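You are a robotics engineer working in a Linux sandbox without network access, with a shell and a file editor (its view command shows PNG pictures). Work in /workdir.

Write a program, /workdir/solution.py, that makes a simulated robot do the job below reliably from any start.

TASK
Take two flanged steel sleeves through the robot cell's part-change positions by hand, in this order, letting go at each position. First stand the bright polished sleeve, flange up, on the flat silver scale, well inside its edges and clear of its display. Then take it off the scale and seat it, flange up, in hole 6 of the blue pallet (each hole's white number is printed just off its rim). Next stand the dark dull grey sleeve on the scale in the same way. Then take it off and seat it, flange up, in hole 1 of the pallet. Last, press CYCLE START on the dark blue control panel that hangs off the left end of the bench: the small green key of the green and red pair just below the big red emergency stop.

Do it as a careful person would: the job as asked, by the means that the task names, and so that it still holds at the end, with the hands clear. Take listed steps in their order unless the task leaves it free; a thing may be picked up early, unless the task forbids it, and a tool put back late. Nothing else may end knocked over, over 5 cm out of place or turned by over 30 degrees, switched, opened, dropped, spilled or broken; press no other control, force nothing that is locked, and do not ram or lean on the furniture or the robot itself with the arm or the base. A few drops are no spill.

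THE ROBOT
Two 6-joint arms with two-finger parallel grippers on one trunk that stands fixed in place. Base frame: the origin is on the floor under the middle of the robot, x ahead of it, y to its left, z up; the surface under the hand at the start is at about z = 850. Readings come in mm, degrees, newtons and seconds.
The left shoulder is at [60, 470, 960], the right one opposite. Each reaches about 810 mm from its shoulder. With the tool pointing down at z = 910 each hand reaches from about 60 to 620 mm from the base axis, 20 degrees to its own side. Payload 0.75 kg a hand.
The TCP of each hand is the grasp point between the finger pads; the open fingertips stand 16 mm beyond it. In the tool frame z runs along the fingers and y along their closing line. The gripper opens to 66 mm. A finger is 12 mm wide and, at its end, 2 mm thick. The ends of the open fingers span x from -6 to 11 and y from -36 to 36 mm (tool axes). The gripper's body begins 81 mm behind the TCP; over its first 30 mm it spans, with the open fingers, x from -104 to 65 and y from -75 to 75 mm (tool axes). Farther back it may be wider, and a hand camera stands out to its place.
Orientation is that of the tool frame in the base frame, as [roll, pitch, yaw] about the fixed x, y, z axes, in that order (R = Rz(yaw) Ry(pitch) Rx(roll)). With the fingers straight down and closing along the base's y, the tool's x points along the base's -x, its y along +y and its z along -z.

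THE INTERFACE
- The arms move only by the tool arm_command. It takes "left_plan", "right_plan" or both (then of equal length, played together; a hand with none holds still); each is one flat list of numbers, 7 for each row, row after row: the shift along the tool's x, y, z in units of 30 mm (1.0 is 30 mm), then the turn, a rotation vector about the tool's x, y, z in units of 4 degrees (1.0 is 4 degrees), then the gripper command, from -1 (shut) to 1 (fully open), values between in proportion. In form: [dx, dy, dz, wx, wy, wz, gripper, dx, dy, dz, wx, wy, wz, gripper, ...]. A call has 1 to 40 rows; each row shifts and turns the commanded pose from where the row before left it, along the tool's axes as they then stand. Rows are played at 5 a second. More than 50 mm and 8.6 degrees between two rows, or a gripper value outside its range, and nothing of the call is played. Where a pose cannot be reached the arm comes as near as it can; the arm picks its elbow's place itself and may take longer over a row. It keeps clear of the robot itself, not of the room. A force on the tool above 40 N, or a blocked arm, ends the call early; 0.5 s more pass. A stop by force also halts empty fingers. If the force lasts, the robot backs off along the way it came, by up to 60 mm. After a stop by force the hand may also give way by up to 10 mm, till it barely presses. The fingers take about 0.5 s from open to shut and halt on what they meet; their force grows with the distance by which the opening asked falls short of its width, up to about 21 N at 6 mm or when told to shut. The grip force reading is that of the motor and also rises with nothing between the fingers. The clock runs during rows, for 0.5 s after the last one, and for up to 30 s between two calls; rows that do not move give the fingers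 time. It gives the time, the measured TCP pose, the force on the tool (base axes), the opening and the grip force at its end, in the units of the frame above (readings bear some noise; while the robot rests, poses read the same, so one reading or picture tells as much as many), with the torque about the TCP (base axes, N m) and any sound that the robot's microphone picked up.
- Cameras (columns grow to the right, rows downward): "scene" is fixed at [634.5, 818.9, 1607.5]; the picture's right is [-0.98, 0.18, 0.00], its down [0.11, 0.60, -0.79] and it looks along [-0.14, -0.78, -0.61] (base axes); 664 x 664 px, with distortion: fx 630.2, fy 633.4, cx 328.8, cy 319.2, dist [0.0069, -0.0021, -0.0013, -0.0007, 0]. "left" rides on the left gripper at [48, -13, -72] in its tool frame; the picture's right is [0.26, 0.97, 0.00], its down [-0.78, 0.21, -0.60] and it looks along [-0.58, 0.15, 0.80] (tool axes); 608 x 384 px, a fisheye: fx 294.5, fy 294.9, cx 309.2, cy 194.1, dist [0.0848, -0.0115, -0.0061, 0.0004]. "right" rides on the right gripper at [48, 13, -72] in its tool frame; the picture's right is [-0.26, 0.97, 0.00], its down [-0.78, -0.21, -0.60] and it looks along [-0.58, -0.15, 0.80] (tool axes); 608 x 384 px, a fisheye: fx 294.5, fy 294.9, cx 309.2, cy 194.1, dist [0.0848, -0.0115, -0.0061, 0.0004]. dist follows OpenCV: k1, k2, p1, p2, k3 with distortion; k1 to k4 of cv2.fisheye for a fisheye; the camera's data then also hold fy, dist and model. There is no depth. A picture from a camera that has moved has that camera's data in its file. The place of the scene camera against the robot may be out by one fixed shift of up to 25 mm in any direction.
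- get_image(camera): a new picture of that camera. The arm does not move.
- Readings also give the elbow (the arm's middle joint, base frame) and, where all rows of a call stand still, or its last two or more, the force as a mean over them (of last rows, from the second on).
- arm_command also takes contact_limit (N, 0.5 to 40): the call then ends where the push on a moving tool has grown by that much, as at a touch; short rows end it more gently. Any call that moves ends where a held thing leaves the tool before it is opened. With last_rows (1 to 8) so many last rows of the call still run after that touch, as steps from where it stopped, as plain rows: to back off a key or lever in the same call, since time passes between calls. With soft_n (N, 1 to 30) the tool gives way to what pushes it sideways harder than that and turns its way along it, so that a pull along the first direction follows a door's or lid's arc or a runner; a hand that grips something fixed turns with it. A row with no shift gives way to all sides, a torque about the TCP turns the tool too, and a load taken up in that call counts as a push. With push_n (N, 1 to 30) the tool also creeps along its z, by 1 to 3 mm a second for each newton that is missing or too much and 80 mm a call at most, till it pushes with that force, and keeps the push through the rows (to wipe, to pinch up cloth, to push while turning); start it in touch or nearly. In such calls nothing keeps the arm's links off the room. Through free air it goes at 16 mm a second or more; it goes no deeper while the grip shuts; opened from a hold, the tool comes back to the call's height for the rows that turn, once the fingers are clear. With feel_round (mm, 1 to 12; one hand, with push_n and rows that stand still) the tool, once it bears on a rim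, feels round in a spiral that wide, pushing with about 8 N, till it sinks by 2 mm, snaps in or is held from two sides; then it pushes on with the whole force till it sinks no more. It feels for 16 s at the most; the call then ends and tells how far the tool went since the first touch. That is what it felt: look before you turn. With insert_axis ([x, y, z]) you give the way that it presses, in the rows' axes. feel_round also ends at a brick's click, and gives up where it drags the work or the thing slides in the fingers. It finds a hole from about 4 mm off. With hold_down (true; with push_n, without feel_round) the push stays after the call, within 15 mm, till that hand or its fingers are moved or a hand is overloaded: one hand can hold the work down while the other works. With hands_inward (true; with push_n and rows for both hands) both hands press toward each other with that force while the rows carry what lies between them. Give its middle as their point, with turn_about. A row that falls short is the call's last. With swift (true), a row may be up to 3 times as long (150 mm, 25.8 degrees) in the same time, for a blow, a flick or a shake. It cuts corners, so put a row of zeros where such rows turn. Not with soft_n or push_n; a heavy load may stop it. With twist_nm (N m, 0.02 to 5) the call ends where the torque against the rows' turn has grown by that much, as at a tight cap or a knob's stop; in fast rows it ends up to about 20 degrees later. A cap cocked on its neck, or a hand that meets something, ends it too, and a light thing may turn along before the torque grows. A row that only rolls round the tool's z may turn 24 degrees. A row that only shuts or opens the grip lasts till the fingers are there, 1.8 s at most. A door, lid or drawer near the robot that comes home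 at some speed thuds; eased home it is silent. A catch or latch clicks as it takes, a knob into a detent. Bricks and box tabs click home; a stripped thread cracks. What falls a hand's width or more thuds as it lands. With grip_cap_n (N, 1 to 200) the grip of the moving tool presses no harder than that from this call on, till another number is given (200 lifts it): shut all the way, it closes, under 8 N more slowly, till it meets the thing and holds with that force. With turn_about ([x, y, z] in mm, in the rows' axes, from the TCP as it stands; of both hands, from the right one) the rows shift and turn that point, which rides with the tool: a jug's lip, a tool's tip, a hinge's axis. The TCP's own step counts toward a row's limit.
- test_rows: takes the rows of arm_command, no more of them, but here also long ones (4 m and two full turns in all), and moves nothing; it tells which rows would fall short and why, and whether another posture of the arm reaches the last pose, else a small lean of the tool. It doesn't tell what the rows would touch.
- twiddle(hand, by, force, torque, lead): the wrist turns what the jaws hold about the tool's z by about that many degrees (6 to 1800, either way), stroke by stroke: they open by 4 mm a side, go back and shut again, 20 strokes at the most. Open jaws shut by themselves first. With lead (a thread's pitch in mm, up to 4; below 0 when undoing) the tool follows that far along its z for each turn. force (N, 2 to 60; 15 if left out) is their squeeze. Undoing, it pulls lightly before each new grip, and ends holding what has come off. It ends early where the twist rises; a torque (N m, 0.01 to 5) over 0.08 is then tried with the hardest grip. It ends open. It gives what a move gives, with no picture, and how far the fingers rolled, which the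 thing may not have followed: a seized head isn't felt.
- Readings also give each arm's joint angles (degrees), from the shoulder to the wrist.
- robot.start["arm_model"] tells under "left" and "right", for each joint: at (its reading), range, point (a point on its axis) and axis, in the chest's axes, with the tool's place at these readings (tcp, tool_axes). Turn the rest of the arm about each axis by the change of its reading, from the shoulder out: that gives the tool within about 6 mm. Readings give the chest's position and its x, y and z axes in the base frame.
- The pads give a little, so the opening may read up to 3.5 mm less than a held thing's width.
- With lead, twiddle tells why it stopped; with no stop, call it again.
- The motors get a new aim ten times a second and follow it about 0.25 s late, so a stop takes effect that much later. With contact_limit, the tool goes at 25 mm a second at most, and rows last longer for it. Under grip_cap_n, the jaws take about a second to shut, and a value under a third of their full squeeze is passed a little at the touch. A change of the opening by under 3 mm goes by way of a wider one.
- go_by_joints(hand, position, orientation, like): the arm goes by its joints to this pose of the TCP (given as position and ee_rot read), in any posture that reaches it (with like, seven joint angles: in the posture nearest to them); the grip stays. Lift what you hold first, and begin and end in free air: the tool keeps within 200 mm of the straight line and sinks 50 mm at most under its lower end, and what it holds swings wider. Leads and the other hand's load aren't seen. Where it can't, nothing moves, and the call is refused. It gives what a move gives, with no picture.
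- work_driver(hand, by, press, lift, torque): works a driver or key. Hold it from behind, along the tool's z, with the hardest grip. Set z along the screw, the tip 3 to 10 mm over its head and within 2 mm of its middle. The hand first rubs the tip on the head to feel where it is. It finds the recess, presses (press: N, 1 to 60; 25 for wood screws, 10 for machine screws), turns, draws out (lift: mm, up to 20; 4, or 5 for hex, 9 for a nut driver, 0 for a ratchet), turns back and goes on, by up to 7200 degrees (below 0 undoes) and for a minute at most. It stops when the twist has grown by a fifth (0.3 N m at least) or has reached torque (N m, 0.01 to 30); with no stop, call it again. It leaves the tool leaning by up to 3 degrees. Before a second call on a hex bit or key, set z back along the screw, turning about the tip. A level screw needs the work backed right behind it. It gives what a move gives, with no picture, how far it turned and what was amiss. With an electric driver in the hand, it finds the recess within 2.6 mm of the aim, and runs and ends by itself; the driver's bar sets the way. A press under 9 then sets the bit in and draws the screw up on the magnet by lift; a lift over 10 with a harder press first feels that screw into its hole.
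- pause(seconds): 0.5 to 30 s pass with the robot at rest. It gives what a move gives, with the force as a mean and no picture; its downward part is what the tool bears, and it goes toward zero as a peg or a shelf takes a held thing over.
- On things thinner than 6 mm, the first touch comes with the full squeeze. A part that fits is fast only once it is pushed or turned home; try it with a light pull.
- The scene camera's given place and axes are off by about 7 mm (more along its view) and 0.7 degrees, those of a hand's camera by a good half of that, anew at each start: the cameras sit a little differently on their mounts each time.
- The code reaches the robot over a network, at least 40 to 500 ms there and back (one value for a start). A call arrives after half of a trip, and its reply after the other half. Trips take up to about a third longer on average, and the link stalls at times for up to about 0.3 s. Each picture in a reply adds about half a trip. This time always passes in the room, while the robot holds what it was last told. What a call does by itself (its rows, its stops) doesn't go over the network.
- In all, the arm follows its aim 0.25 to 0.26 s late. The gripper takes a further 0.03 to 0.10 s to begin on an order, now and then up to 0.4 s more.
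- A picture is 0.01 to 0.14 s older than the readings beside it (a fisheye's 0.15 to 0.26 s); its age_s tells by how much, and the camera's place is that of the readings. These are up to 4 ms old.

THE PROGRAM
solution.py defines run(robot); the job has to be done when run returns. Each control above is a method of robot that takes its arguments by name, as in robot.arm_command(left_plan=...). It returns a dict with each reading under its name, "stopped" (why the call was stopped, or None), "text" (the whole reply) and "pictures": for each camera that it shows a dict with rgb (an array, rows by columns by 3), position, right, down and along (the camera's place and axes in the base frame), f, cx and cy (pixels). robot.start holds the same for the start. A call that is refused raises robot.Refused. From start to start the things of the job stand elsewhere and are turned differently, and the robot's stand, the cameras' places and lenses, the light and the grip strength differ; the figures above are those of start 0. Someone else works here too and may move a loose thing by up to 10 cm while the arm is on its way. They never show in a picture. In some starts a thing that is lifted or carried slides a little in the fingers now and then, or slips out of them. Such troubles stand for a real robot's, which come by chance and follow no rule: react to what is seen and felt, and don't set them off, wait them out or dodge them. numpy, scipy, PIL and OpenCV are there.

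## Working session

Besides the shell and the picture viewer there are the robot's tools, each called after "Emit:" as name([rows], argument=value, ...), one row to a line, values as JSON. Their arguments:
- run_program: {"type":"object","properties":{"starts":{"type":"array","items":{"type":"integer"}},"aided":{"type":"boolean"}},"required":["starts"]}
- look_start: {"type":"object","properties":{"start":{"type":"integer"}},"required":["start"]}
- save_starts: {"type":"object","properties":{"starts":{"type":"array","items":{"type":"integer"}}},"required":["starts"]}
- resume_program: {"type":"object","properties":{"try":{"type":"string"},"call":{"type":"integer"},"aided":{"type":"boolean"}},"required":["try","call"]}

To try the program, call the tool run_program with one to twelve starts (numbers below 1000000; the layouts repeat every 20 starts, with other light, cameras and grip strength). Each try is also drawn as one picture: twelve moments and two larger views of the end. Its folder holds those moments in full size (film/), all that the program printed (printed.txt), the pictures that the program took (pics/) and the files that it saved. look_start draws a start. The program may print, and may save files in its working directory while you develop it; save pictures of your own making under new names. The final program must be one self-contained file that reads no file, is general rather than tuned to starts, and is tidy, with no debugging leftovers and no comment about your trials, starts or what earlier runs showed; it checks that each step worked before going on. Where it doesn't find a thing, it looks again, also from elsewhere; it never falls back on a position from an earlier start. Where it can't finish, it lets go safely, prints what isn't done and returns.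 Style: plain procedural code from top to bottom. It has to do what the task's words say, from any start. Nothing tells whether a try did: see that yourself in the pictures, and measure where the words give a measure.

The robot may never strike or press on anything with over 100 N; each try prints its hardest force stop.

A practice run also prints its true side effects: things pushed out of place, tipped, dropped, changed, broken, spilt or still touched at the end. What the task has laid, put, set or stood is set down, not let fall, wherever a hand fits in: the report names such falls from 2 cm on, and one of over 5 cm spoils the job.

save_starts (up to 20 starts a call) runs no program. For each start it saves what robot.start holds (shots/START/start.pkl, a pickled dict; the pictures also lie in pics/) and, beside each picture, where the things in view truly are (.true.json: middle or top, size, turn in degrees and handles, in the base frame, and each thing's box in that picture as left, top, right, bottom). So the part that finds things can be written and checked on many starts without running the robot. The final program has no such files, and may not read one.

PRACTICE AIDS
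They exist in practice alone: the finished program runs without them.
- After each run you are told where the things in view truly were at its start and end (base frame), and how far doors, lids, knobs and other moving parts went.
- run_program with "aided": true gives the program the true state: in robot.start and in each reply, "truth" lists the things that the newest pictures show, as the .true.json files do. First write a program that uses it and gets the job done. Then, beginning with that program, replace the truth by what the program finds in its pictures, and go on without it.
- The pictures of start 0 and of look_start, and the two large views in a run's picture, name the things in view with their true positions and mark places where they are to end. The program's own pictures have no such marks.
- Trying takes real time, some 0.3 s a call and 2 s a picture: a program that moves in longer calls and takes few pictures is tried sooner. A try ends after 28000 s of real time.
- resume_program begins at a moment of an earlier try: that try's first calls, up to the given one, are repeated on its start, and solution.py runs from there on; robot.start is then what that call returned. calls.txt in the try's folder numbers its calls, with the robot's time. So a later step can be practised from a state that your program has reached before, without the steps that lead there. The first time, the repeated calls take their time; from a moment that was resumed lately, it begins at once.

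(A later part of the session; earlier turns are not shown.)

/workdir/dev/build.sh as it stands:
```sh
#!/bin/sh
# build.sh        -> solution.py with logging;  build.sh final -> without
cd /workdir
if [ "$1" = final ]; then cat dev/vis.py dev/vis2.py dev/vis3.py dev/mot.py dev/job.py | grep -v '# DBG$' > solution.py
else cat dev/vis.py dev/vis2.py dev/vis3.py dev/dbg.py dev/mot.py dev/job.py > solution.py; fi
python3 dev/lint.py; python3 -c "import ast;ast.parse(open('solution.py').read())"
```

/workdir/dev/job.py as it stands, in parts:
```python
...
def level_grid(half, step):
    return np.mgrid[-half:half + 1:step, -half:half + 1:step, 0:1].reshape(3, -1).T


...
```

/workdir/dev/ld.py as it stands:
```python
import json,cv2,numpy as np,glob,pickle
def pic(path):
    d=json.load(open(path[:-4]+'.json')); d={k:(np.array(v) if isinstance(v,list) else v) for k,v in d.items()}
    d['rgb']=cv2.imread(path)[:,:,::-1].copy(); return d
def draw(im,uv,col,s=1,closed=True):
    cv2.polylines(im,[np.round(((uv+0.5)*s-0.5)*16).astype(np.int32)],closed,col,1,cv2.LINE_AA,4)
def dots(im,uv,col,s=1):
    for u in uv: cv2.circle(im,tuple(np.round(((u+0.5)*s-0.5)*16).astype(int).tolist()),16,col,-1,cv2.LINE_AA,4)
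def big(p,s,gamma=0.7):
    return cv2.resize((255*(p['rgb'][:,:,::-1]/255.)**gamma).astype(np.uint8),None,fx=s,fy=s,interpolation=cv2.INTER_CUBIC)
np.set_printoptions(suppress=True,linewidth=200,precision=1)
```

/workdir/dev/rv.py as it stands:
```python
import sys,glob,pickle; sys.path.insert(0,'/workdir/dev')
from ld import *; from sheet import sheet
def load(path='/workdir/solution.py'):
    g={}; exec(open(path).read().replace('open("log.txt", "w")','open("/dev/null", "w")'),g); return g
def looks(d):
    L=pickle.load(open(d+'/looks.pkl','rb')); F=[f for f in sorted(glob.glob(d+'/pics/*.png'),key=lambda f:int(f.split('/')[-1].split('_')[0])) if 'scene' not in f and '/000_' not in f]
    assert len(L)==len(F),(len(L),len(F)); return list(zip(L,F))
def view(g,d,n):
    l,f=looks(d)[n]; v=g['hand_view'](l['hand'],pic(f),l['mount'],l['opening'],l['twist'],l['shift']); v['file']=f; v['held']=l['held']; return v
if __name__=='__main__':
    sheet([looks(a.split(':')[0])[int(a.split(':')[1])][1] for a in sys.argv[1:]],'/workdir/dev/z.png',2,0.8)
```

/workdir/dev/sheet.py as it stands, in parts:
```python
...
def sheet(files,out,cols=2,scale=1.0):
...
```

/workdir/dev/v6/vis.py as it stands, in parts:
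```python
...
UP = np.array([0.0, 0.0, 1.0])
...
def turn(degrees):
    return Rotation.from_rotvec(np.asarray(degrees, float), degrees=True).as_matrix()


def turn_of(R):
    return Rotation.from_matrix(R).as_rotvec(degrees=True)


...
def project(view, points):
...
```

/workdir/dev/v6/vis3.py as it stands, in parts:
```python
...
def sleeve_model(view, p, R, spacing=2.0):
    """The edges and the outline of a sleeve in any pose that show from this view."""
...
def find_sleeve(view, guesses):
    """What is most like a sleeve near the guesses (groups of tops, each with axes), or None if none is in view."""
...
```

```bash
cd /workdir && cp -r dev/job.py dev/job_v7a.py; sh dev/ln.sh runs/035_start208 92 112 | cut -c1-115; echo; sh dev/ln.sh runs/035_start208 409 446 "^ settled|lift"| cut -c1-115
```

```text
 held [414. -257.3 1011.7] [-2.6 -1.7 26.4] sh 0.58 n 190 tool [1.3 -3.8 -9.5]
 align scale [402.4 -250.4 864.5] [0.6 1.3 -1.9] sh 0.95 n 37 off [2.7 2.2 -4.6]
25  held [415.5 -252.5 961.4] [-0.2 -1.9 24.3] sh 0.58 n 197 tool [-2.3 -0.6 -5.]
 held [412.5 -257.8 961.8] [-1.8 -0.8 24.7] sh 0.50 n 185 tool [1.3 -3.5 -9.1]
 align scale [401.5 -258.8 867.3] [1.7 0.7 -1.1] sh 0.98 n 65 off [1.7 -6.1 -1.8]
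 lower [0. 0. 0.] lag [0.3 -2.3 -2.5] [-2. -2.8 -0.2] 55.10
 lower [-0.9 -0.7 2.7] lag [1.2 -1.6 -1.2] [1.9 -0.9 4.2] 55.10
 lower [0. 0. 7.2] lag [0.8 -1.9 -1.7] [1.4 -0.4 3.7] 55.10
 lower [0. -0.2 11.1] lag [0.8 -1.7 -1.6] [1.4 -0.1 3.2] 55.10
 lower [0.5 -0.3 15.4] lag [0.3 -1.4 -1.9] [1.2 1.1 3.6] 55.10
 lower [0.6 -0.2 19.1] lag [-0.1 -1.4 -1.6] [-1.4 0.1 0.8] 55.10
 lower [0.1 -0.4 22.7] lag [0.1 -1. -1.2] [0.3 2.5 3.3] 55.10
 lower [-0.6 -0.8 26.3] lag [0.7 -0.4 -0.8] [0.7 0.9 3.1] 55.10
 lower [-0.9 0. 30.4] lag [1.4 -0.7 -0.9] [1.3 0. 3.9] 55.10
 lower [-0.3 0.3 32.1] lag [1.3 -1. 1.4] [0.9 -1. 5.8] 55.10
 lower [-1.3 -0.1 32.5] lag [2.5 -0.8 5.] [1.9 0.4 7.4] 55.10
 lower [-3. -0.9 33.] lag [4.2 -0. 8.5] [1.1 -0.2 12.7] 55.10
EVENT true [('p', [416.0, -243.0, 899.0], 2), ('d', [618.0, -24.0, 881.0], 0)] tool tilt 45.72 open 55.10
EVENT placed False

108  sleeve [416.1 -230.9 896.5] [-59.8 55.4 74.4] sh 0.69 n 305 match 0.833
109  sleeve [415.8 -231. 896.5] [-60.1 55.1 73.6] sh 0.68 n 310 match 0.784
grasp off [0.4 -0.6 0.1] reach 522.23
opening 56.00
110  held [422.2 -250.3 999.7] [0.8 -3.8 26.8] sh 0.24 n 209 tool [-0.3 -2.4 2.9]
 held [433.4 -250.9 1002.9] [-1. 0.2 27.1] sh 0.26 n 209 tool [-9.7 -8.7 5.6]
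 align scale [418.1 -253.6 863.7] [0.8 0.6 -0.9] sh 0.84 n 56 off [18.1 -0.2 -4.7]
111  held [420.5 -255.6 954.3] [3.7 -2.1 26.4] sh 0.21 n 218 tool [1.4 -3.2 2.3]
 held [428.4 -242.6 968.9] [-0.9 -0.5 26.7] sh 0.26 n 214 tool [-18.1 3.8 -1.5]
 align scale [400.3 -255.1 867.6] [0.8 0.6 -1.2] sh 0.76 n 63 off [0.3 -1.6 -0.7]
 lower [0. 0. 0.] lag [0.3 0.2 -3.6] [0.5 -0.4 2.8] 55.90
 lower [-0.2 -0.2 3.7] lag [0.5 0.4 -3.3] [1. 1.3 4.] 55.90
 lower [-0.3 -0.3 7.9] lag [0.7 0.6 -3.5] [1.4 0.4 3.6] 55.90
 lower [0. -0.4 11.8] lag [0.6 0.9 -3.4] [0.7 -0.5 4.2] 55.90
 lower [-0.3 -0.7 15.7] lag [0.9 1.4 -3.3] [1.1 1. 3.1] 55.90
 lower [-0.3 -0.6 20.5] lag [1.1 1.7 -4.1] [0.3 1.5 4.2] 55.90
 lower [0.7 -0.2 24.8] lag [0.2 1.7 -4.4] [0.6 1.9 3.1] 55.90
 lower [-0.7 -0.7 25.6] lag [1.2 2.3 -1.2] [-0.7 1.3 5.9] 55.90
 lower [-1.4 -1.3 26.1] lag [1.9 2.9 2.3] [0.2 0.7 8.3] 55.90
 lower [-3.6 -2.6 26.1] lag [4.1 4.2 6.3] [0.8 0.9 11.8] 55.80
EVENT true [('p', [440.0, -243.0, 903.0], 18), ('d', [618.0, -24.0, 881.0], 0)] tool tilt 38.12 open 55.80
EVENT placed False
```

```bash
cd /workdir && sh dev/build.sh && cat > dev/t32.py <<'E'
import sys; sys.path.insert(0,'/workdir/dev')
from rv import *
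import numpy as np,time
g=load(); globals().update({k:g[k] for k in ('turn','turn_of','find_sleeve','fit_flange','level_grid','UP','project','sleeve_model','fs','FLANGE_THICKNESS','fit_sleeve')})
ims=[]
for d,n in [('runs/035_start208',24),('runs/035_start208',25),('runs/035_start208',110),('runs/035_start208',111),('runs/031_start5014',30),('runs/031_start5012',10)]:
    v=view(g,d,n)
    while v['held'] is None: n+=1; v=view(g,d,n)
    p,R=v['tool_p']+v['tool_R']@v['held'][0],v['tool_R']@v['held'][1]
    t=time.time()
    guesses=[]
    for a in range(-24,25,6):
        S=turn(a*v['tool_R'][:,1]); top=p+6*(S@R[:,2]-R[:,2])
        guesses+=[(top+level_grid(6,3)+z*UP,S@R) for z in (-6,-3,0,3)]
    f=find_sleeve(v,guesses)
    print(n,'above %.0f'%((v['p']-p)@R[:,2]),'sh %.2f n %d m %.2f'%(f['share'],f['seen'],f['match']),'dp',(f['p']-p)@v['tool_R'],'dR',turn_of(f['R']@R.T)@v['tool_R'],'tilt %.0f'%np.degrees(np.arccos(f['R'][2,2])),'%.1fs'%(time.time()-t))
    im=cv2.imread(v['file'])
    for x,y in project(v,sleeve_model(v,f['p'],f['R'],3.0)[0]@f['R'].T+f['p']): cv2.circle(im,(int(round(x)),int(round(y))),1,(0,0,255),-1)
    ims.append(im[:280,130:490])
sheet(ims,'/workdir/dev/z.png',3)
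E
python3 dev/t32.py
```

```text
24 above 11 sh 0.54 n 204 m 0.75 dp [-0.3  0.6 -3.4] dR [ 0.7 -2.9 -0.2] tilt 3 2.7s
25 above 11 sh 0.60 n 209 m 0.68 dp [-1.2  0.3 -0.5] dR [ 0.2 -2.5 -0.1] tilt 2 3.9s
110 above 22 sh 0.52 n 231 m 0.59 dp [ 4.5 -0.2  0.9] dR [ -2.5 -21.3  -0.1] tilt 21 3.0s
111 above 22 sh 0.54 n 233 m 0.56 dp [ 4.5 -0.2  0.8] dR [ -2.9 -21.3  -1.1] tilt 22 2.8s
36 above 19 sh 0.67 n 255 m 0.92 dp [-1.2 -0.1 -0.2] dR [ 0.5 -2.4  0.4] tilt 5 2.3s
11 above 36 sh 0.68 n 247 m 0.70 dp [-0.4 -0.5  0.4] dR [-0.6 -1.6 -1.3] tilt 3 2.6s
```

View /workdir/dev/z.png

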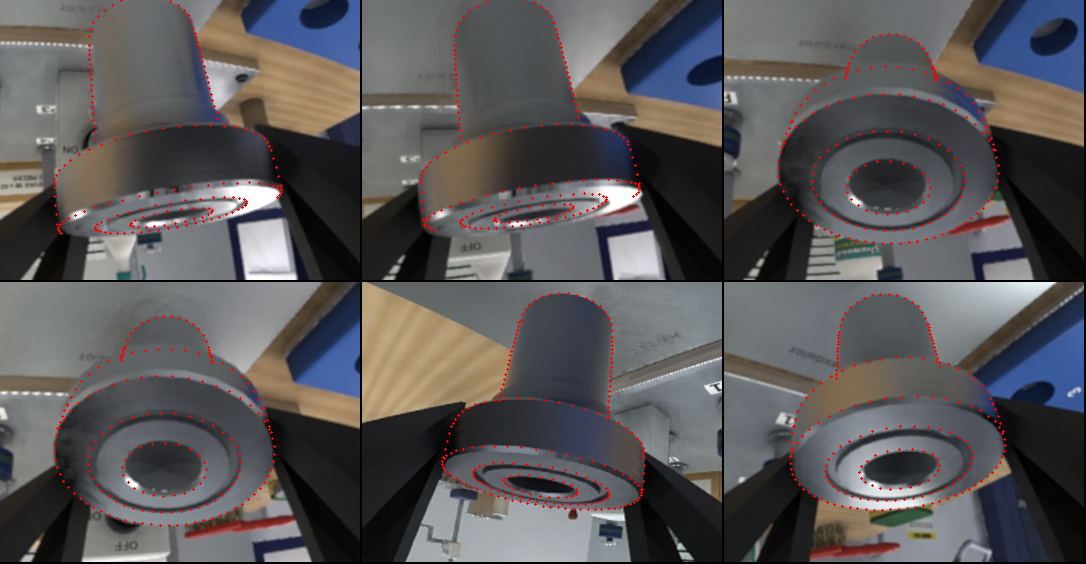

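```bash
cd /workdir && wc -l dev/*.py solution.py | tail -60 && cat dev/build.sh
```

```text
    72 dev/fing.py
    74 dev/fing2.py
    12 dev/fk.py
    12 dev/fr.py
    30 dev/fr2.py
    26 dev/fr3.py
    36 dev/geo.py
   898 dev/job.py
   465 dev/job_old.py
   898 dev/job_v7a.py
    19 dev/jq.py
    10 dev/kf.py
    13 dev/kin.py
     9 dev/kw.py
  1189 dev/last_solution.py
    11 dev/ld.py
    23 dev/lie.py
    15 dev/lint.py
     9 dev/lw.py
     5 dev/mont.py
   230 dev/mot.py
   178 dev/mot_old.py
    11 dev/rv.py
    15 dev/sheet.py
    18 dev/sm.py
    13 dev/t1.py
     9 dev/t10.py
    43 dev/t11.py
    12 dev/t12.py
    24 dev/t13.py
    22 dev/t14.py
    19 dev/t15.py
    20 dev/t16.py
     9 dev/t17.py
    21 dev/t18.py
    18 dev/t19.py
    15 dev/t2.py
    23 dev/t20.py
    31 dev/t21.py
    29 dev/t22.py
    10 dev/t23.py
    25 dev/t24.py
    27 dev/t26.py
    11 dev/t3.py
    43 dev/t30.py
    19 dev/t31.py
    20 dev/t32.py
    11 dev/t4.py
    51 dev/t5.py
    11 dev/t6.py
    22 dev/t7.py
    13 dev/t8.py
    20 dev/t9.py
    12 dev/tr.py
   376 dev/vis.py
   122 dev/vis2.py
    75 dev/vis3.py
    13 dev/why.py
  1729 solution.py
  7609 total
#!/bin/sh
# build.sh        -> solution.py with logging;  build.sh final -> without
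cd /workdir
if [ "$1" = final ]; then cat dev/vis.py dev/vis2.py dev/vis3.py dev/mot.py dev/job.py | grep -v '# DBG$' > solution.py
else cat dev/vis.py dev/vis2.py dev/vis3.py dev/dbg.py dev/mot.py dev/job.py > solution.py; fi
python3 dev/lint.py; python3 -c "import ast;ast.parse(open('solution.py').read())"
```

```bash
cd /workdir && sed -n 1,420p dev/job.py
```

```text
SEATS = {"polished": 6, "dull": 1}
WORK_CENTRE = np.array([420.0, 0.0, BENCH_Z])
SEARCH_SPOTS = ((130, 120), (130, -30), (-40, 120), (-40, -60), (-40, -230))
PAN_CENTRE, PAN_ROOM, PAN_LIMIT = np.array([18.0, 0.0, 0.0]), np.array([24.0, 27.0]), np.array([39.0, 42.0])
# Flat spots between the pallet's holes, where a sleeve can rest while it changes hands.
RESTS = [np.array([x, y, 0.0]) for x in (-40, 0, 40) for y in (-39, 0, 39) if x == 0 or y != 0]
# The fixture stands behind the scale: how far left it goes, its height in front, and how its posts rise to the back.
FIXTURE_LEFT, FIXTURE_HEIGHT, FIXTURE_RISE = -65.0, 120.0, 0.4
HOLE_DEPTH, CLEARANCE = 22.0, 18.0
# A held sleeve looks about 1 mm farther from the shoulder than it is. Should its foot keep catching on a hole's rim,
# the aim moves round the hole's middle.
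SETTING_OFFSETS = ((1.0, 0.0), (1.0, 0.0), (3.2, 0.0), (1.0, 2.2), (1.0, -2.2), (-1.2, 0.0))
# How far the fingers lean at least, and at most when seating, when standing on the scale and when reaching out.
LEAST_TILT, SEATING_TILT, STANDING_TILT, MOST_TILT = 15.0, 32.0, 40.0, 60.0
# Farther out than this the shoulder hardly raises a sleeve, so it is first slid nearer.
LIFTING_RANGE = 620.0


def scene_view(cell):
    view = make_view(cell["robot"].get_image(camera="scene")["pictures"]["scene"])
    view["p"] = view["p"] + cell["scene_shift"]
    return view


def levelled(fit):
    return dict(p=fit["p"], R=righting(fit["R"][:, 2]) @ fit["R"])


def well_seen(fit, share, count):
    return fit is not None and fit["share"] > share and fit["share"] * fit["seen"] > count


def clearest(fits):
    return max(fits, key=lambda fit: fit["share"] * fit["seen"])


def level_grid(half, step):
    return np.mgrid[-half:half + 1:step, -half:half + 1:step, 0:1].reshape(3, -1).T


def upright(fit):
    return fit["R"][2, 2] > np.cos(np.radians(7))


def bench_height(cell):
    return cell["pallet"]["p"][2] - PALLET_TOP


def use(cell, hand):
    """The arm that is to work next; the other one gets out of its way."""
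    for arm in cell["arms"].values():
        if arm["hand"] != hand:
            park(arm)
    return cell["arms"][hand]


def look_for_pallet(arm, guess):
    for offset in ((0, 0, 0), (0, 90, 0), (0, -90, 0), (100, 0, 0), (-80, 0, 0)):
        view = look_at(arm, guess + offset, 190)
        fit = find_pallet(view, guess + offset, 120)
        dbg("pallet", arm["hand"], fs(fit))  # DBG
        if well_seen(fit, 0.56, 110) and fit["R"][2, 2] > 0.98:
            return view, fit
    raise Unfinished("the pallet was not found")


def survey_pallet(cell, overview):
    """Finds the pallet and the scale, and brings both hands and the scene camera into one frame by the pallet.

    The frame is that of the right hand's first sight of the pallet. From then on the scene camera keeps it."""
    from_scene = find_pallet(overview, WORK_CENTRE + PALLET_TOP * UP, 250)
    dbg("pallet scene", fs(from_scene))  # DBG
    in_scene = well_seen(from_scene, 0.55, 120)
    pallet = levelled(from_scene) if in_scene else cell.get("pallet")
    for hand in ("right", "left"):
        arm = use(cell, hand)
        view, fit = look_for_pallet(arm, WORK_CENTRE + PALLET_TOP * UP if pallet is None else pallet["p"])
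        if pallet is None or np.linalg.norm(turn_of(pallet["R"] @ fit["R"].T)) > 10:
            pallet = levelled(fit)
        correct_twist(arm, view, pallet["R"] @ fit["R"].T, [fit])
        if "pallet" not in cell:
            pallet["p"] = fit["p"]
            if in_scene:
                cell["scene_shift"] = fit["p"] - from_scene["p"]
                overview["p"] = overview["p"] + cell["scene_shift"]
        correct_shift(arm, view, pallet["p"] - fit["p"])
        cell["pallet"] = pallet
        if hand == "right":
            survey_scale(cell, overview)
        dbg("twist", hand, turn_of(arm["twist"]), "shift", arm["shift"])  # DBG


def survey_scale(cell, overview):
    arm = use(cell, "right")
    level = WORK_CENTRE * LEVEL + [-50, -150, bench_height(cell) + SCALE_TOP]
    places = [cell["scale"]["p"] if "scale" in cell else find_scale(overview, level, 130)["p"]]
    for place in places + [level + [x, y, 0] for x, y in ((0, 0), (0, -150), (0, 150), (80, -50))]:
        for _ in range(2):
            nearer = place + 55 * unit((arm["shoulder"] - place) * LEVEL)
            fit = find_scale(look_at(arm, nearer, 250, 0.0), place, 130)
            dbg("scale", fs(fit))  # DBG
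            if not (well_seen(fit, 0.7, 55) and fit["match"] > 0.45):
                break
            if fit["display"] > 0.012:
                cell["scale"] = levelled(fit)
                return
            place = fit["p"]
    raise Unfinished("the scale was not found")


def sleeves_in(cell, view, centre, half, count):
    """The upright sleeves that a view shows, each with its brightness against that of the bench."""
    centre = centre * LEVEL + (bench_height(cell) + SLEEVE_HEIGHT) * UP
    image, free, _ = top_view(view, view["rgb"], centre - SLEEVE_HEIGHT * UP, 250, 5.0)
    wood = image[(free > 0.5) & (image[..., 0] > 1.25 * image[..., 2])]
    found = [fit for fit in find_flanges(view, centre, half, (2, 15, 28), count) if upright(fit)]
    for fit in found:
        fit["shine"] = np.log(flange_brightness(view, fit) / (np.median(wood.mean(1)) if len(wood) else 128.0))
        dbg("   flange", fs(fit))  # DBG
    return found


def arm_for(cell, place):
    return use(cell, "left" if place[1] > -130 else "right")


def standing_sleeves(cell, overview):
    """Up to two sleeves that stand flange up, the brighter one first."""
    from_scene = sleeves_in(cell, overview, WORK_CENTRE, 330, 4)
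    places = [fit["p"] for fit in from_scene] + list(cell["sleeves"].values())
    places += [WORK_CENTRE + [x, y, SLEEVE_HEIGHT] for x, y in SEARCH_SPOTS]
    found = []
    for place in places:
        if len(found) < 2 and all(np.linalg.norm(place - fit["p"]) > 45 for fit in found):
            for fit in sleeves_in(cell, look_at(arm_for(cell, place), place, 160), place, 130, 3):
                if all(np.linalg.norm(fit["p"] - other["p"]) > 45 for other in found):
                    found.append(fit)
    found = sorted(found, key=lambda fit: -fit["rings"])[:2]
    twins = [[other for other in from_scene if np.linalg.norm(other["p"] - fit["p"]) < 45] for fit in found]
    shines = [fit["shine"] + (twin[0]["shine"] if all(twins) else 0.0) for fit, twin in zip(found, twins)]
    dbg("shines", *shines)  # DBG
    return [found[i]["p"] for i in np.argsort(shines)[::-1]]


def name_sleeves(tops, known):
    """Of two sleeves the first, brighter one is the polished one, unless one is still where it was known to be."""
    def stayed(names):
        return sum(np.linalg.norm(top - known[name]) < 25 for name, top in zip(names, tops) if name in known)

    return dict(zip(max(("polished", "dull"), ("dull", "polished"), key=stayed), tops))


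def seat_of(cell, hole):
    """Where the top of a sleeve is when it sits in this hole."""
    return cell["pallet"]["p"] + cell["pallet"]["R"] @ HOLES[hole] + (SLEEVE_HEIGHT - HOLE_DEPTH) * UP


def place_of(cell, top):
    """Where a sleeve with this top stands: a hole's number, "scale", "pallet" or "bench"."""
    for hole in HOLES:
        off = top - seat_of(cell, hole)
        if np.hypot(*off[:2]) < 10 and abs(off[2]) < 7:
            return hole
    for place, centre, half in (("scale", PAN_CENTRE, PAN_LIMIT), ("pallet", 0.0, PALLET_HALF)):
        off = (top - cell[place]["p"]) @ cell[place]["R"] - centre
        if (np.abs(off[:2]) < half).all() and abs(off[2] - SLEEVE_HEIGHT) < 9:
            return place
    return "bench"


def others(cell, name):
    return [top for key, top in cell["sleeves"].items() if key != name]


def grasp_pose(top, R, axis=UP):
    return top - FLANGE_THICKNESS / 2 * axis - R @ GRASP_POINT


def spots_at(cell, name, place):
    """Where the top of a sleeve may come to be at a place, each with the cost of choosing it."""
    if place in HOLES:
        return [(seat_of(cell, place), 0.0)]
    if place == "scale":
        offsets = level_grid(1, 1) * [*PAN_ROOM, 0]
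        spots = [(PAN_CENTRE + offset, 0.15 * np.linalg.norm(offset)) for offset in offsets]
    else:
        spots = [(rest, 0.5 * (56 - min(np.linalg.norm(rest - hole) for hole in HOLES.values()))) for rest in RESTS]
    spots = [(cell[place]["p"] + cell[place]["R"] @ spot + SLEEVE_HEIGHT * UP, cost) for spot, cost in spots]
    return [spot for spot in spots if all(np.linalg.norm(spot[0] - other) > 85 for other in others(cell, name))]


def strain(cell, arm, start, end, place):
    """How awkward it is for an arm to take a sleeve from start to end, and the tilt of its fingers for that."""
    height = cell["pallet"]["p"][2] + CLEARANCE + SLEEVE_HEIGHT - FLANGE_THICKNESS / 2
    least, easy = (max(tilt_to_reach(arm, top * LEVEL + height * UP, reach) for top in (start, end))
                   for reach in (LOADED_LIMIT, LOADED_REACH))
    if place == "pallet" and tilt_to_reach(arm, start, ARM_LIMIT - 2) <= MOST_TILT:
        least = min(least, MOST_TILT)
    limit = SEATING_TILT if place in HOLES else STANDING_TILT
    tilt = max(LEAST_TILT, least, min(easy, limit))
    if tilt > (MOST_TILT if place == "pallet" else limit):
        return np.inf, tilt
    over_fixture = arm["hand"] == "right" and tilt > 30 and place_of(cell, start) == "bench"
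    cost = 15 + max(tilt, 30) + 8 * np.clip(easy - tilt, 0, 12) + 250 * over_fixture
    return cost + 40 * cell["mishaps"].count((arm["hand"], place)), tilt


def easiest_way(cell, name, start, goals, may_rest, known):
    """Cost and first move (hand, tilt, spot, place) of a sleeve's easiest way from start through the goals."""
    key = (*start, len(goals), may_rest)
    if goals and key not in known:
        plans = [(np.inf, None)]
        for place, onward in ((goals[0], goals[1:]), ("pallet", goals))[:1 + may_rest]:
            for spot, cost in spots_at(cell, name, place):
                cost += easiest_way(cell, name, spot, onward, place != "pallet", known)[0]
                for hand, arm in cell["arms"].items():
                    awkward, tilt = strain(cell, arm, start, spot, place)
                    plans.append((cost + awkward, (hand, tilt, spot, place)))
        known[key] = min(plans, key=lambda plan: plan[0])
    return known.get(key, (0.0, None))


def plan_move(cell, name, goals):
    """Hand, tilt, spot and place of the next move of a sleeve."""
    move = easiest_way(cell, name, cell["sleeves"][name], goals, True, {})[1]
    if move is None:
        raise Unfinished(f"the {name} sleeve is out of reach")
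    dbg("PLAN", name, cell["sleeves"][name], place_of(cell, cell["sleeves"][name]), "->", *move, None)  # DBG
    return move


def hide_sleeve(view, p, R):
    for radius, depths in ((FLANGE_RADIUS, (0, FLANGE_THICKNESS)), (BODY_RADIUS, (0, SLEEVE_HEIGHT))):
        hide(view, np.vstack([ring(radius + 0.5, 24, -depth)[0] for depth in depths]) @ R.T + p, 5)


def align(cell, arm, view, place, fits=(), spread=8):
    """Corrects the arm's idea of its pose, and the fits, by the scale or pallet. Tells whether that was seen."""
    thing = cell["scale" if place == "scale" else "pallet"]
    starts = thing["p"] + level_grid(spread, 8)
    if place == "scale":
        tries = [fit_scale(view, start, thing["R"]) for start in starts]
    else:
        tries = [fit_pallet(view, start, thing["R"], (8, 8, 5, 2, 2, 2), (14, 10, 7, 4, 3, 2, 2)) for start in starts]
    fit = clearest(tries)
    dbg("   align", place, fs(fit), "off", fit["p"] - thing["p"])  # DBG
    if not well_seen(fit, 0.6, 17):
        return False
    if place != "scale":
        correct_twist(arm, view, righting(fit["R"][:, 2]), [fit, *fits])
        correct_twist(arm, view, thing["R"] @ fit["R"].T, [fit, *fits])
    correct_shift(arm, view, thing["p"] - fit["p"])
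    for other in fits:
        other["p"] = other["p"] + thing["p"] - fit["p"]
    return True


def sight_sleeve(cell, arm, name, spread):
    """Looks at a standing sleeve, which also shows the arm where up is. Tells whether it is about where it was."""
    view = look(arm)
    top = cell["sleeves"][name]
    fit = fit_flange(view, top, np.eye(3), spread)
    dbg("   sight", fs(fit), "off", fit["p"] - top)  # DBG
    if not (well_seen(fit, 0.48, 60) and upright(fit)):
        return False
    correct_twist(arm, view, righting(fit["R"][:, 2]), [fit])
    place = place_of(cell, top)
    if place != "bench" and spread > 6:
        for other in others(cell, name) + [fit["p"]]:
            hide_sleeve(view, other, np.eye(3))
        align(cell, arm, view, place, [fit])
    cell["sleeves"][name] = fit["p"]
    return True


def holding(arm):
    return abs(arm["opening"] - 2 * FLANGE_RADIUS + 1.5) < 3.5


def held_pose(arm, view):
    return view["tool_p"] + view["tool_R"] @ arm["held"][0], view["tool_R"] @ arm["held"][1]


def sight_held(arm, view):
    """Updates the pose of the held sleeve in the tool's frame. Tells whether it was seen."""
    p, R = held_pose(arm, view)
    for spread, lean in ((4, 3), (12, 8)):
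        fit = fit_flange(view, p, R, spread, lean)
        dbg("   held", fs(fit), "tool", view["tool_R"].T @ (fit["p"] - view["tool_p"]))  # DBG
        if well_seen(fit, 0.65, 80):
            arm["held"] = view["tool_R"].T @ (fit["p"] - view["tool_p"]), view["tool_R"].T @ fit["R"]
            return True
    return False


def let_go(arm):
    arm["held"] = None
    set_grip(arm, 1.0)
    nudge(arm, 22 * UP - 12 * arm["R"][:, 2])
    nudge(arm, 30 * UP - 50 * arm["R"][:, 2], speed=15.0)


def close_on(arm, top, axes, R):
    """Shuts the fingers on the sleeve with this pose, if the tool has got to it. Tells whether it is held."""
    off = (grasp_pose(top, R, axes[:, 2]) - arm["p"]) @ R
    dbg("grasp off", off, "reach", np.linalg.norm(wrist_of(arm, arm["p"], arm["twist"].T @ arm["R"])))  # DBG
    if (np.abs(off) < [4.5, 3, 6]).all():
        arm["held"] = (top - arm["p"]) @ arm["R"], arm["R"].T @ axes
        set_grip(arm, -1.0)
        dbg("opening", arm["opening"])  # DBG
        if holding(arm):
            return True
    let_go(arm)
    return False


def grasp(cell, arm, name, tilt):
    """Takes hold of a standing sleeve by its flange. Tells whether it is held."""
    R = leaning(arm, cell["sleeves"][name], tilt)
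    go_over(arm, grasp_pose(cell["sleeves"][name], R) - 70 * R[:, 2] + 35 * UP, R)
    for spread, back, rise in ((22, 38, 0.9 * max(tilt - 25, 0)), (6, 0, 0)):
        if not sight_sleeve(cell, arm, name, spread):
            return False
        top = cell["sleeves"][name]
        R = leaning(arm, top, tilt)
        settle(arm, grasp_pose(top, R) - back * R[:, 2] + rise * UP, R, 1.0 + back / 40, 1.5 + back / 12)
    return close_on(arm, top, np.eye(3), R)


def room_on_bench(view, foot, half, step):
    """How far each point of a grid round foot lies from the bench's edges and from the things on it."""
    image, free, grid = top_view(view, warmth(view), foot, half, step)
    wood = (free > 0.5) & (image > 0.55 * np.percentile(image[free > 0.5], 80))
    wood = cv2.medianBlur(wood.astype(np.uint8), 5)
    bench = np.zeros_like(wood)
    if wood.any():
        cv2.fillConvexPoly(bench, cv2.convexHull(cv2.findNonZero(wood)), 1)
    bare = cv2.medianBlur(bench & (wood | (free < 0.5)), 5)
    return step * cv2.distanceTransform(bare, cv2.DIST_L2, 5), grid


def slid_nearer(cell, arm, name):
    """Where a sleeve that is too far out for lifting can be slid to over bare bench, or None."""
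    top, half, step = cell["sleeves"][name], 210.0, 3.0
    inward = (arm["shoulder"] - top) * LEVEL
    if place_of(cell, top) != "bench" or np.linalg.norm(inward) < LIFTING_RANGE:
        return None
    view = look_at(arm, top + 70 * unit(inward), 170)
    hide_sleeve(view, top, np.eye(3))
    room, grid = room_on_bench(view, top - SLEEVE_HEIGHT * UP, half, step)
    shifts = (grid[::2, ::2].reshape(-1, 3) - top) * LEVEL
    shifts = shifts[np.linalg.norm(shifts, axis=1) < 130]
    ways = shifts[:, None] * np.linspace(0, 1, 25)[:, None]
    gaps = [sample(room, (ways[..., 1::-1] + half) / step) - BODY_RADIUS]
    for other in others(cell, name):
        gaps.append(np.linalg.norm((top + ways - other) * LEVEL, axis=2) - 2 * FLANGE_RADIUS - 15)
    for thing, size in ((cell["pallet"], PALLET_HALF), (cell["scale"], SCALE_HALF)):
        outside = np.maximum(np.abs((top + ways - thing["p"]) @ thing["R"])[..., :2] - size, 0)
        gaps.append(np.linalg.norm(outside, axis=2) - BODY_RADIUS)
    gaps = np.min(gaps, 0)
    clear = (gaps[:, -1] > 18) & (gaps.min(1) > np.minimum(gaps[:, 0] - 3, 18))
    gain = np.linalg.norm(inward) - np.maximum(np.linalg.norm(inward - shifts, axis=1), LIFTING_RANGE - 30)
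    best = np.where(clear, gain - 0.25 * np.linalg.norm(shifts, axis=1), -np.inf).argmax()
    dbg("EVENT slide", shifts[best], gain[best], clear[best], gaps[best, 0])  # DBG
    return top + shifts[best] if clear[best] and gain[best] > 15 else None


def slide(cell, arm, name, spot):
    """Slides the gripped sleeve along the bench, which bears its weight. Tells whether it is still in the fingers."""
    top, R = cell["sleeves"][name], arm["R"]
    goal = arm["p"] + spot - top
    for _ in range(14):
        shift = (goal - arm["p"]) * LEVEL
        dbg("    slide", shift, "lag", arm["p"] - arm["aim_p"], arm["force"], arm["opening"], turn_to(arm, R))  # DBG
        if np.linalg.norm(shift) < 6 or not holding(arm):
            break
        easing = (arm["p"][2] + 12 - arm["aim_p"][2]) * UP
        nudge(arm, shift * min(1.0, 22 / np.linalg.norm(shift)) + easing, turn_to(arm, R), 4.0)
    cell["sleeves"][name] = spot + (arm["p"] - goal) * LEVEL
    return holding(arm)


def lift(arm, height):
    """Raises the held sleeve straight up by height, in steps that keep it over its spot. Tells whether it got there."""
    goal, R = arm["p"] + height * UP, arm["R"]
    for _ in range(24):
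        shift = goal - arm["p"]
        dbg("    lift", shift, "lag", arm["p"] - arm["aim_p"], arm["force"], arm["opening"], turn_to(arm, R))  # DBG
        if shift[2] < 3 or not holding(arm) or nudge(arm, 0.8 * shift * LEVEL + 8 * UP, turn_to(arm, R)):
            break
    return holding(arm) and arm["p"][2] > goal[2] - 3


def lower(arm, goal, R, beyond=12.0):
    """Lowers the held sleeve straight down till it bears on something. Tells how far above goal the tool is then."""
    sinking, stalls = False, 0
    for _ in range(70):
        shift, height = goal - arm["p"], arm["p"][2]
        dbg("    lower", shift, "lag", arm["p"] - arm["aim_p"], arm["force"], arm["opening"])  # DBG
        if stalls >= (1 if arm["force"][2] > 8.5 else 3) or shift[2] > beyond or not holding(arm):
            break
        steering = 0.0 if stalls else 0.6
        if nudge(arm, steering * shift * LEVEL - 4 * UP, steering * turn_to(arm, R)):
            break
        sunk = height - arm["p"][2]
        sinking = sinking or sunk > 2.5 or arm["force"][2] > 8.5
        stalls = stalls + 1 if sinking and sunk < 1.3 else 0
    return arm["p"][2] - goal[2]


def carrying_pose(arm, top):
    """The pose of the tool that holds the sleeve upright with its top at top."""
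    R = facing(arm, top, righting(arm["R"] @ arm["held"][1][:, 2]) @ arm["R"])
    return top - R @ arm["held"][0], R


def carry_to(arm, poses, speed):
    """Takes the loaded hand through the poses, aiming above them by as much as the arm sags now."""
```

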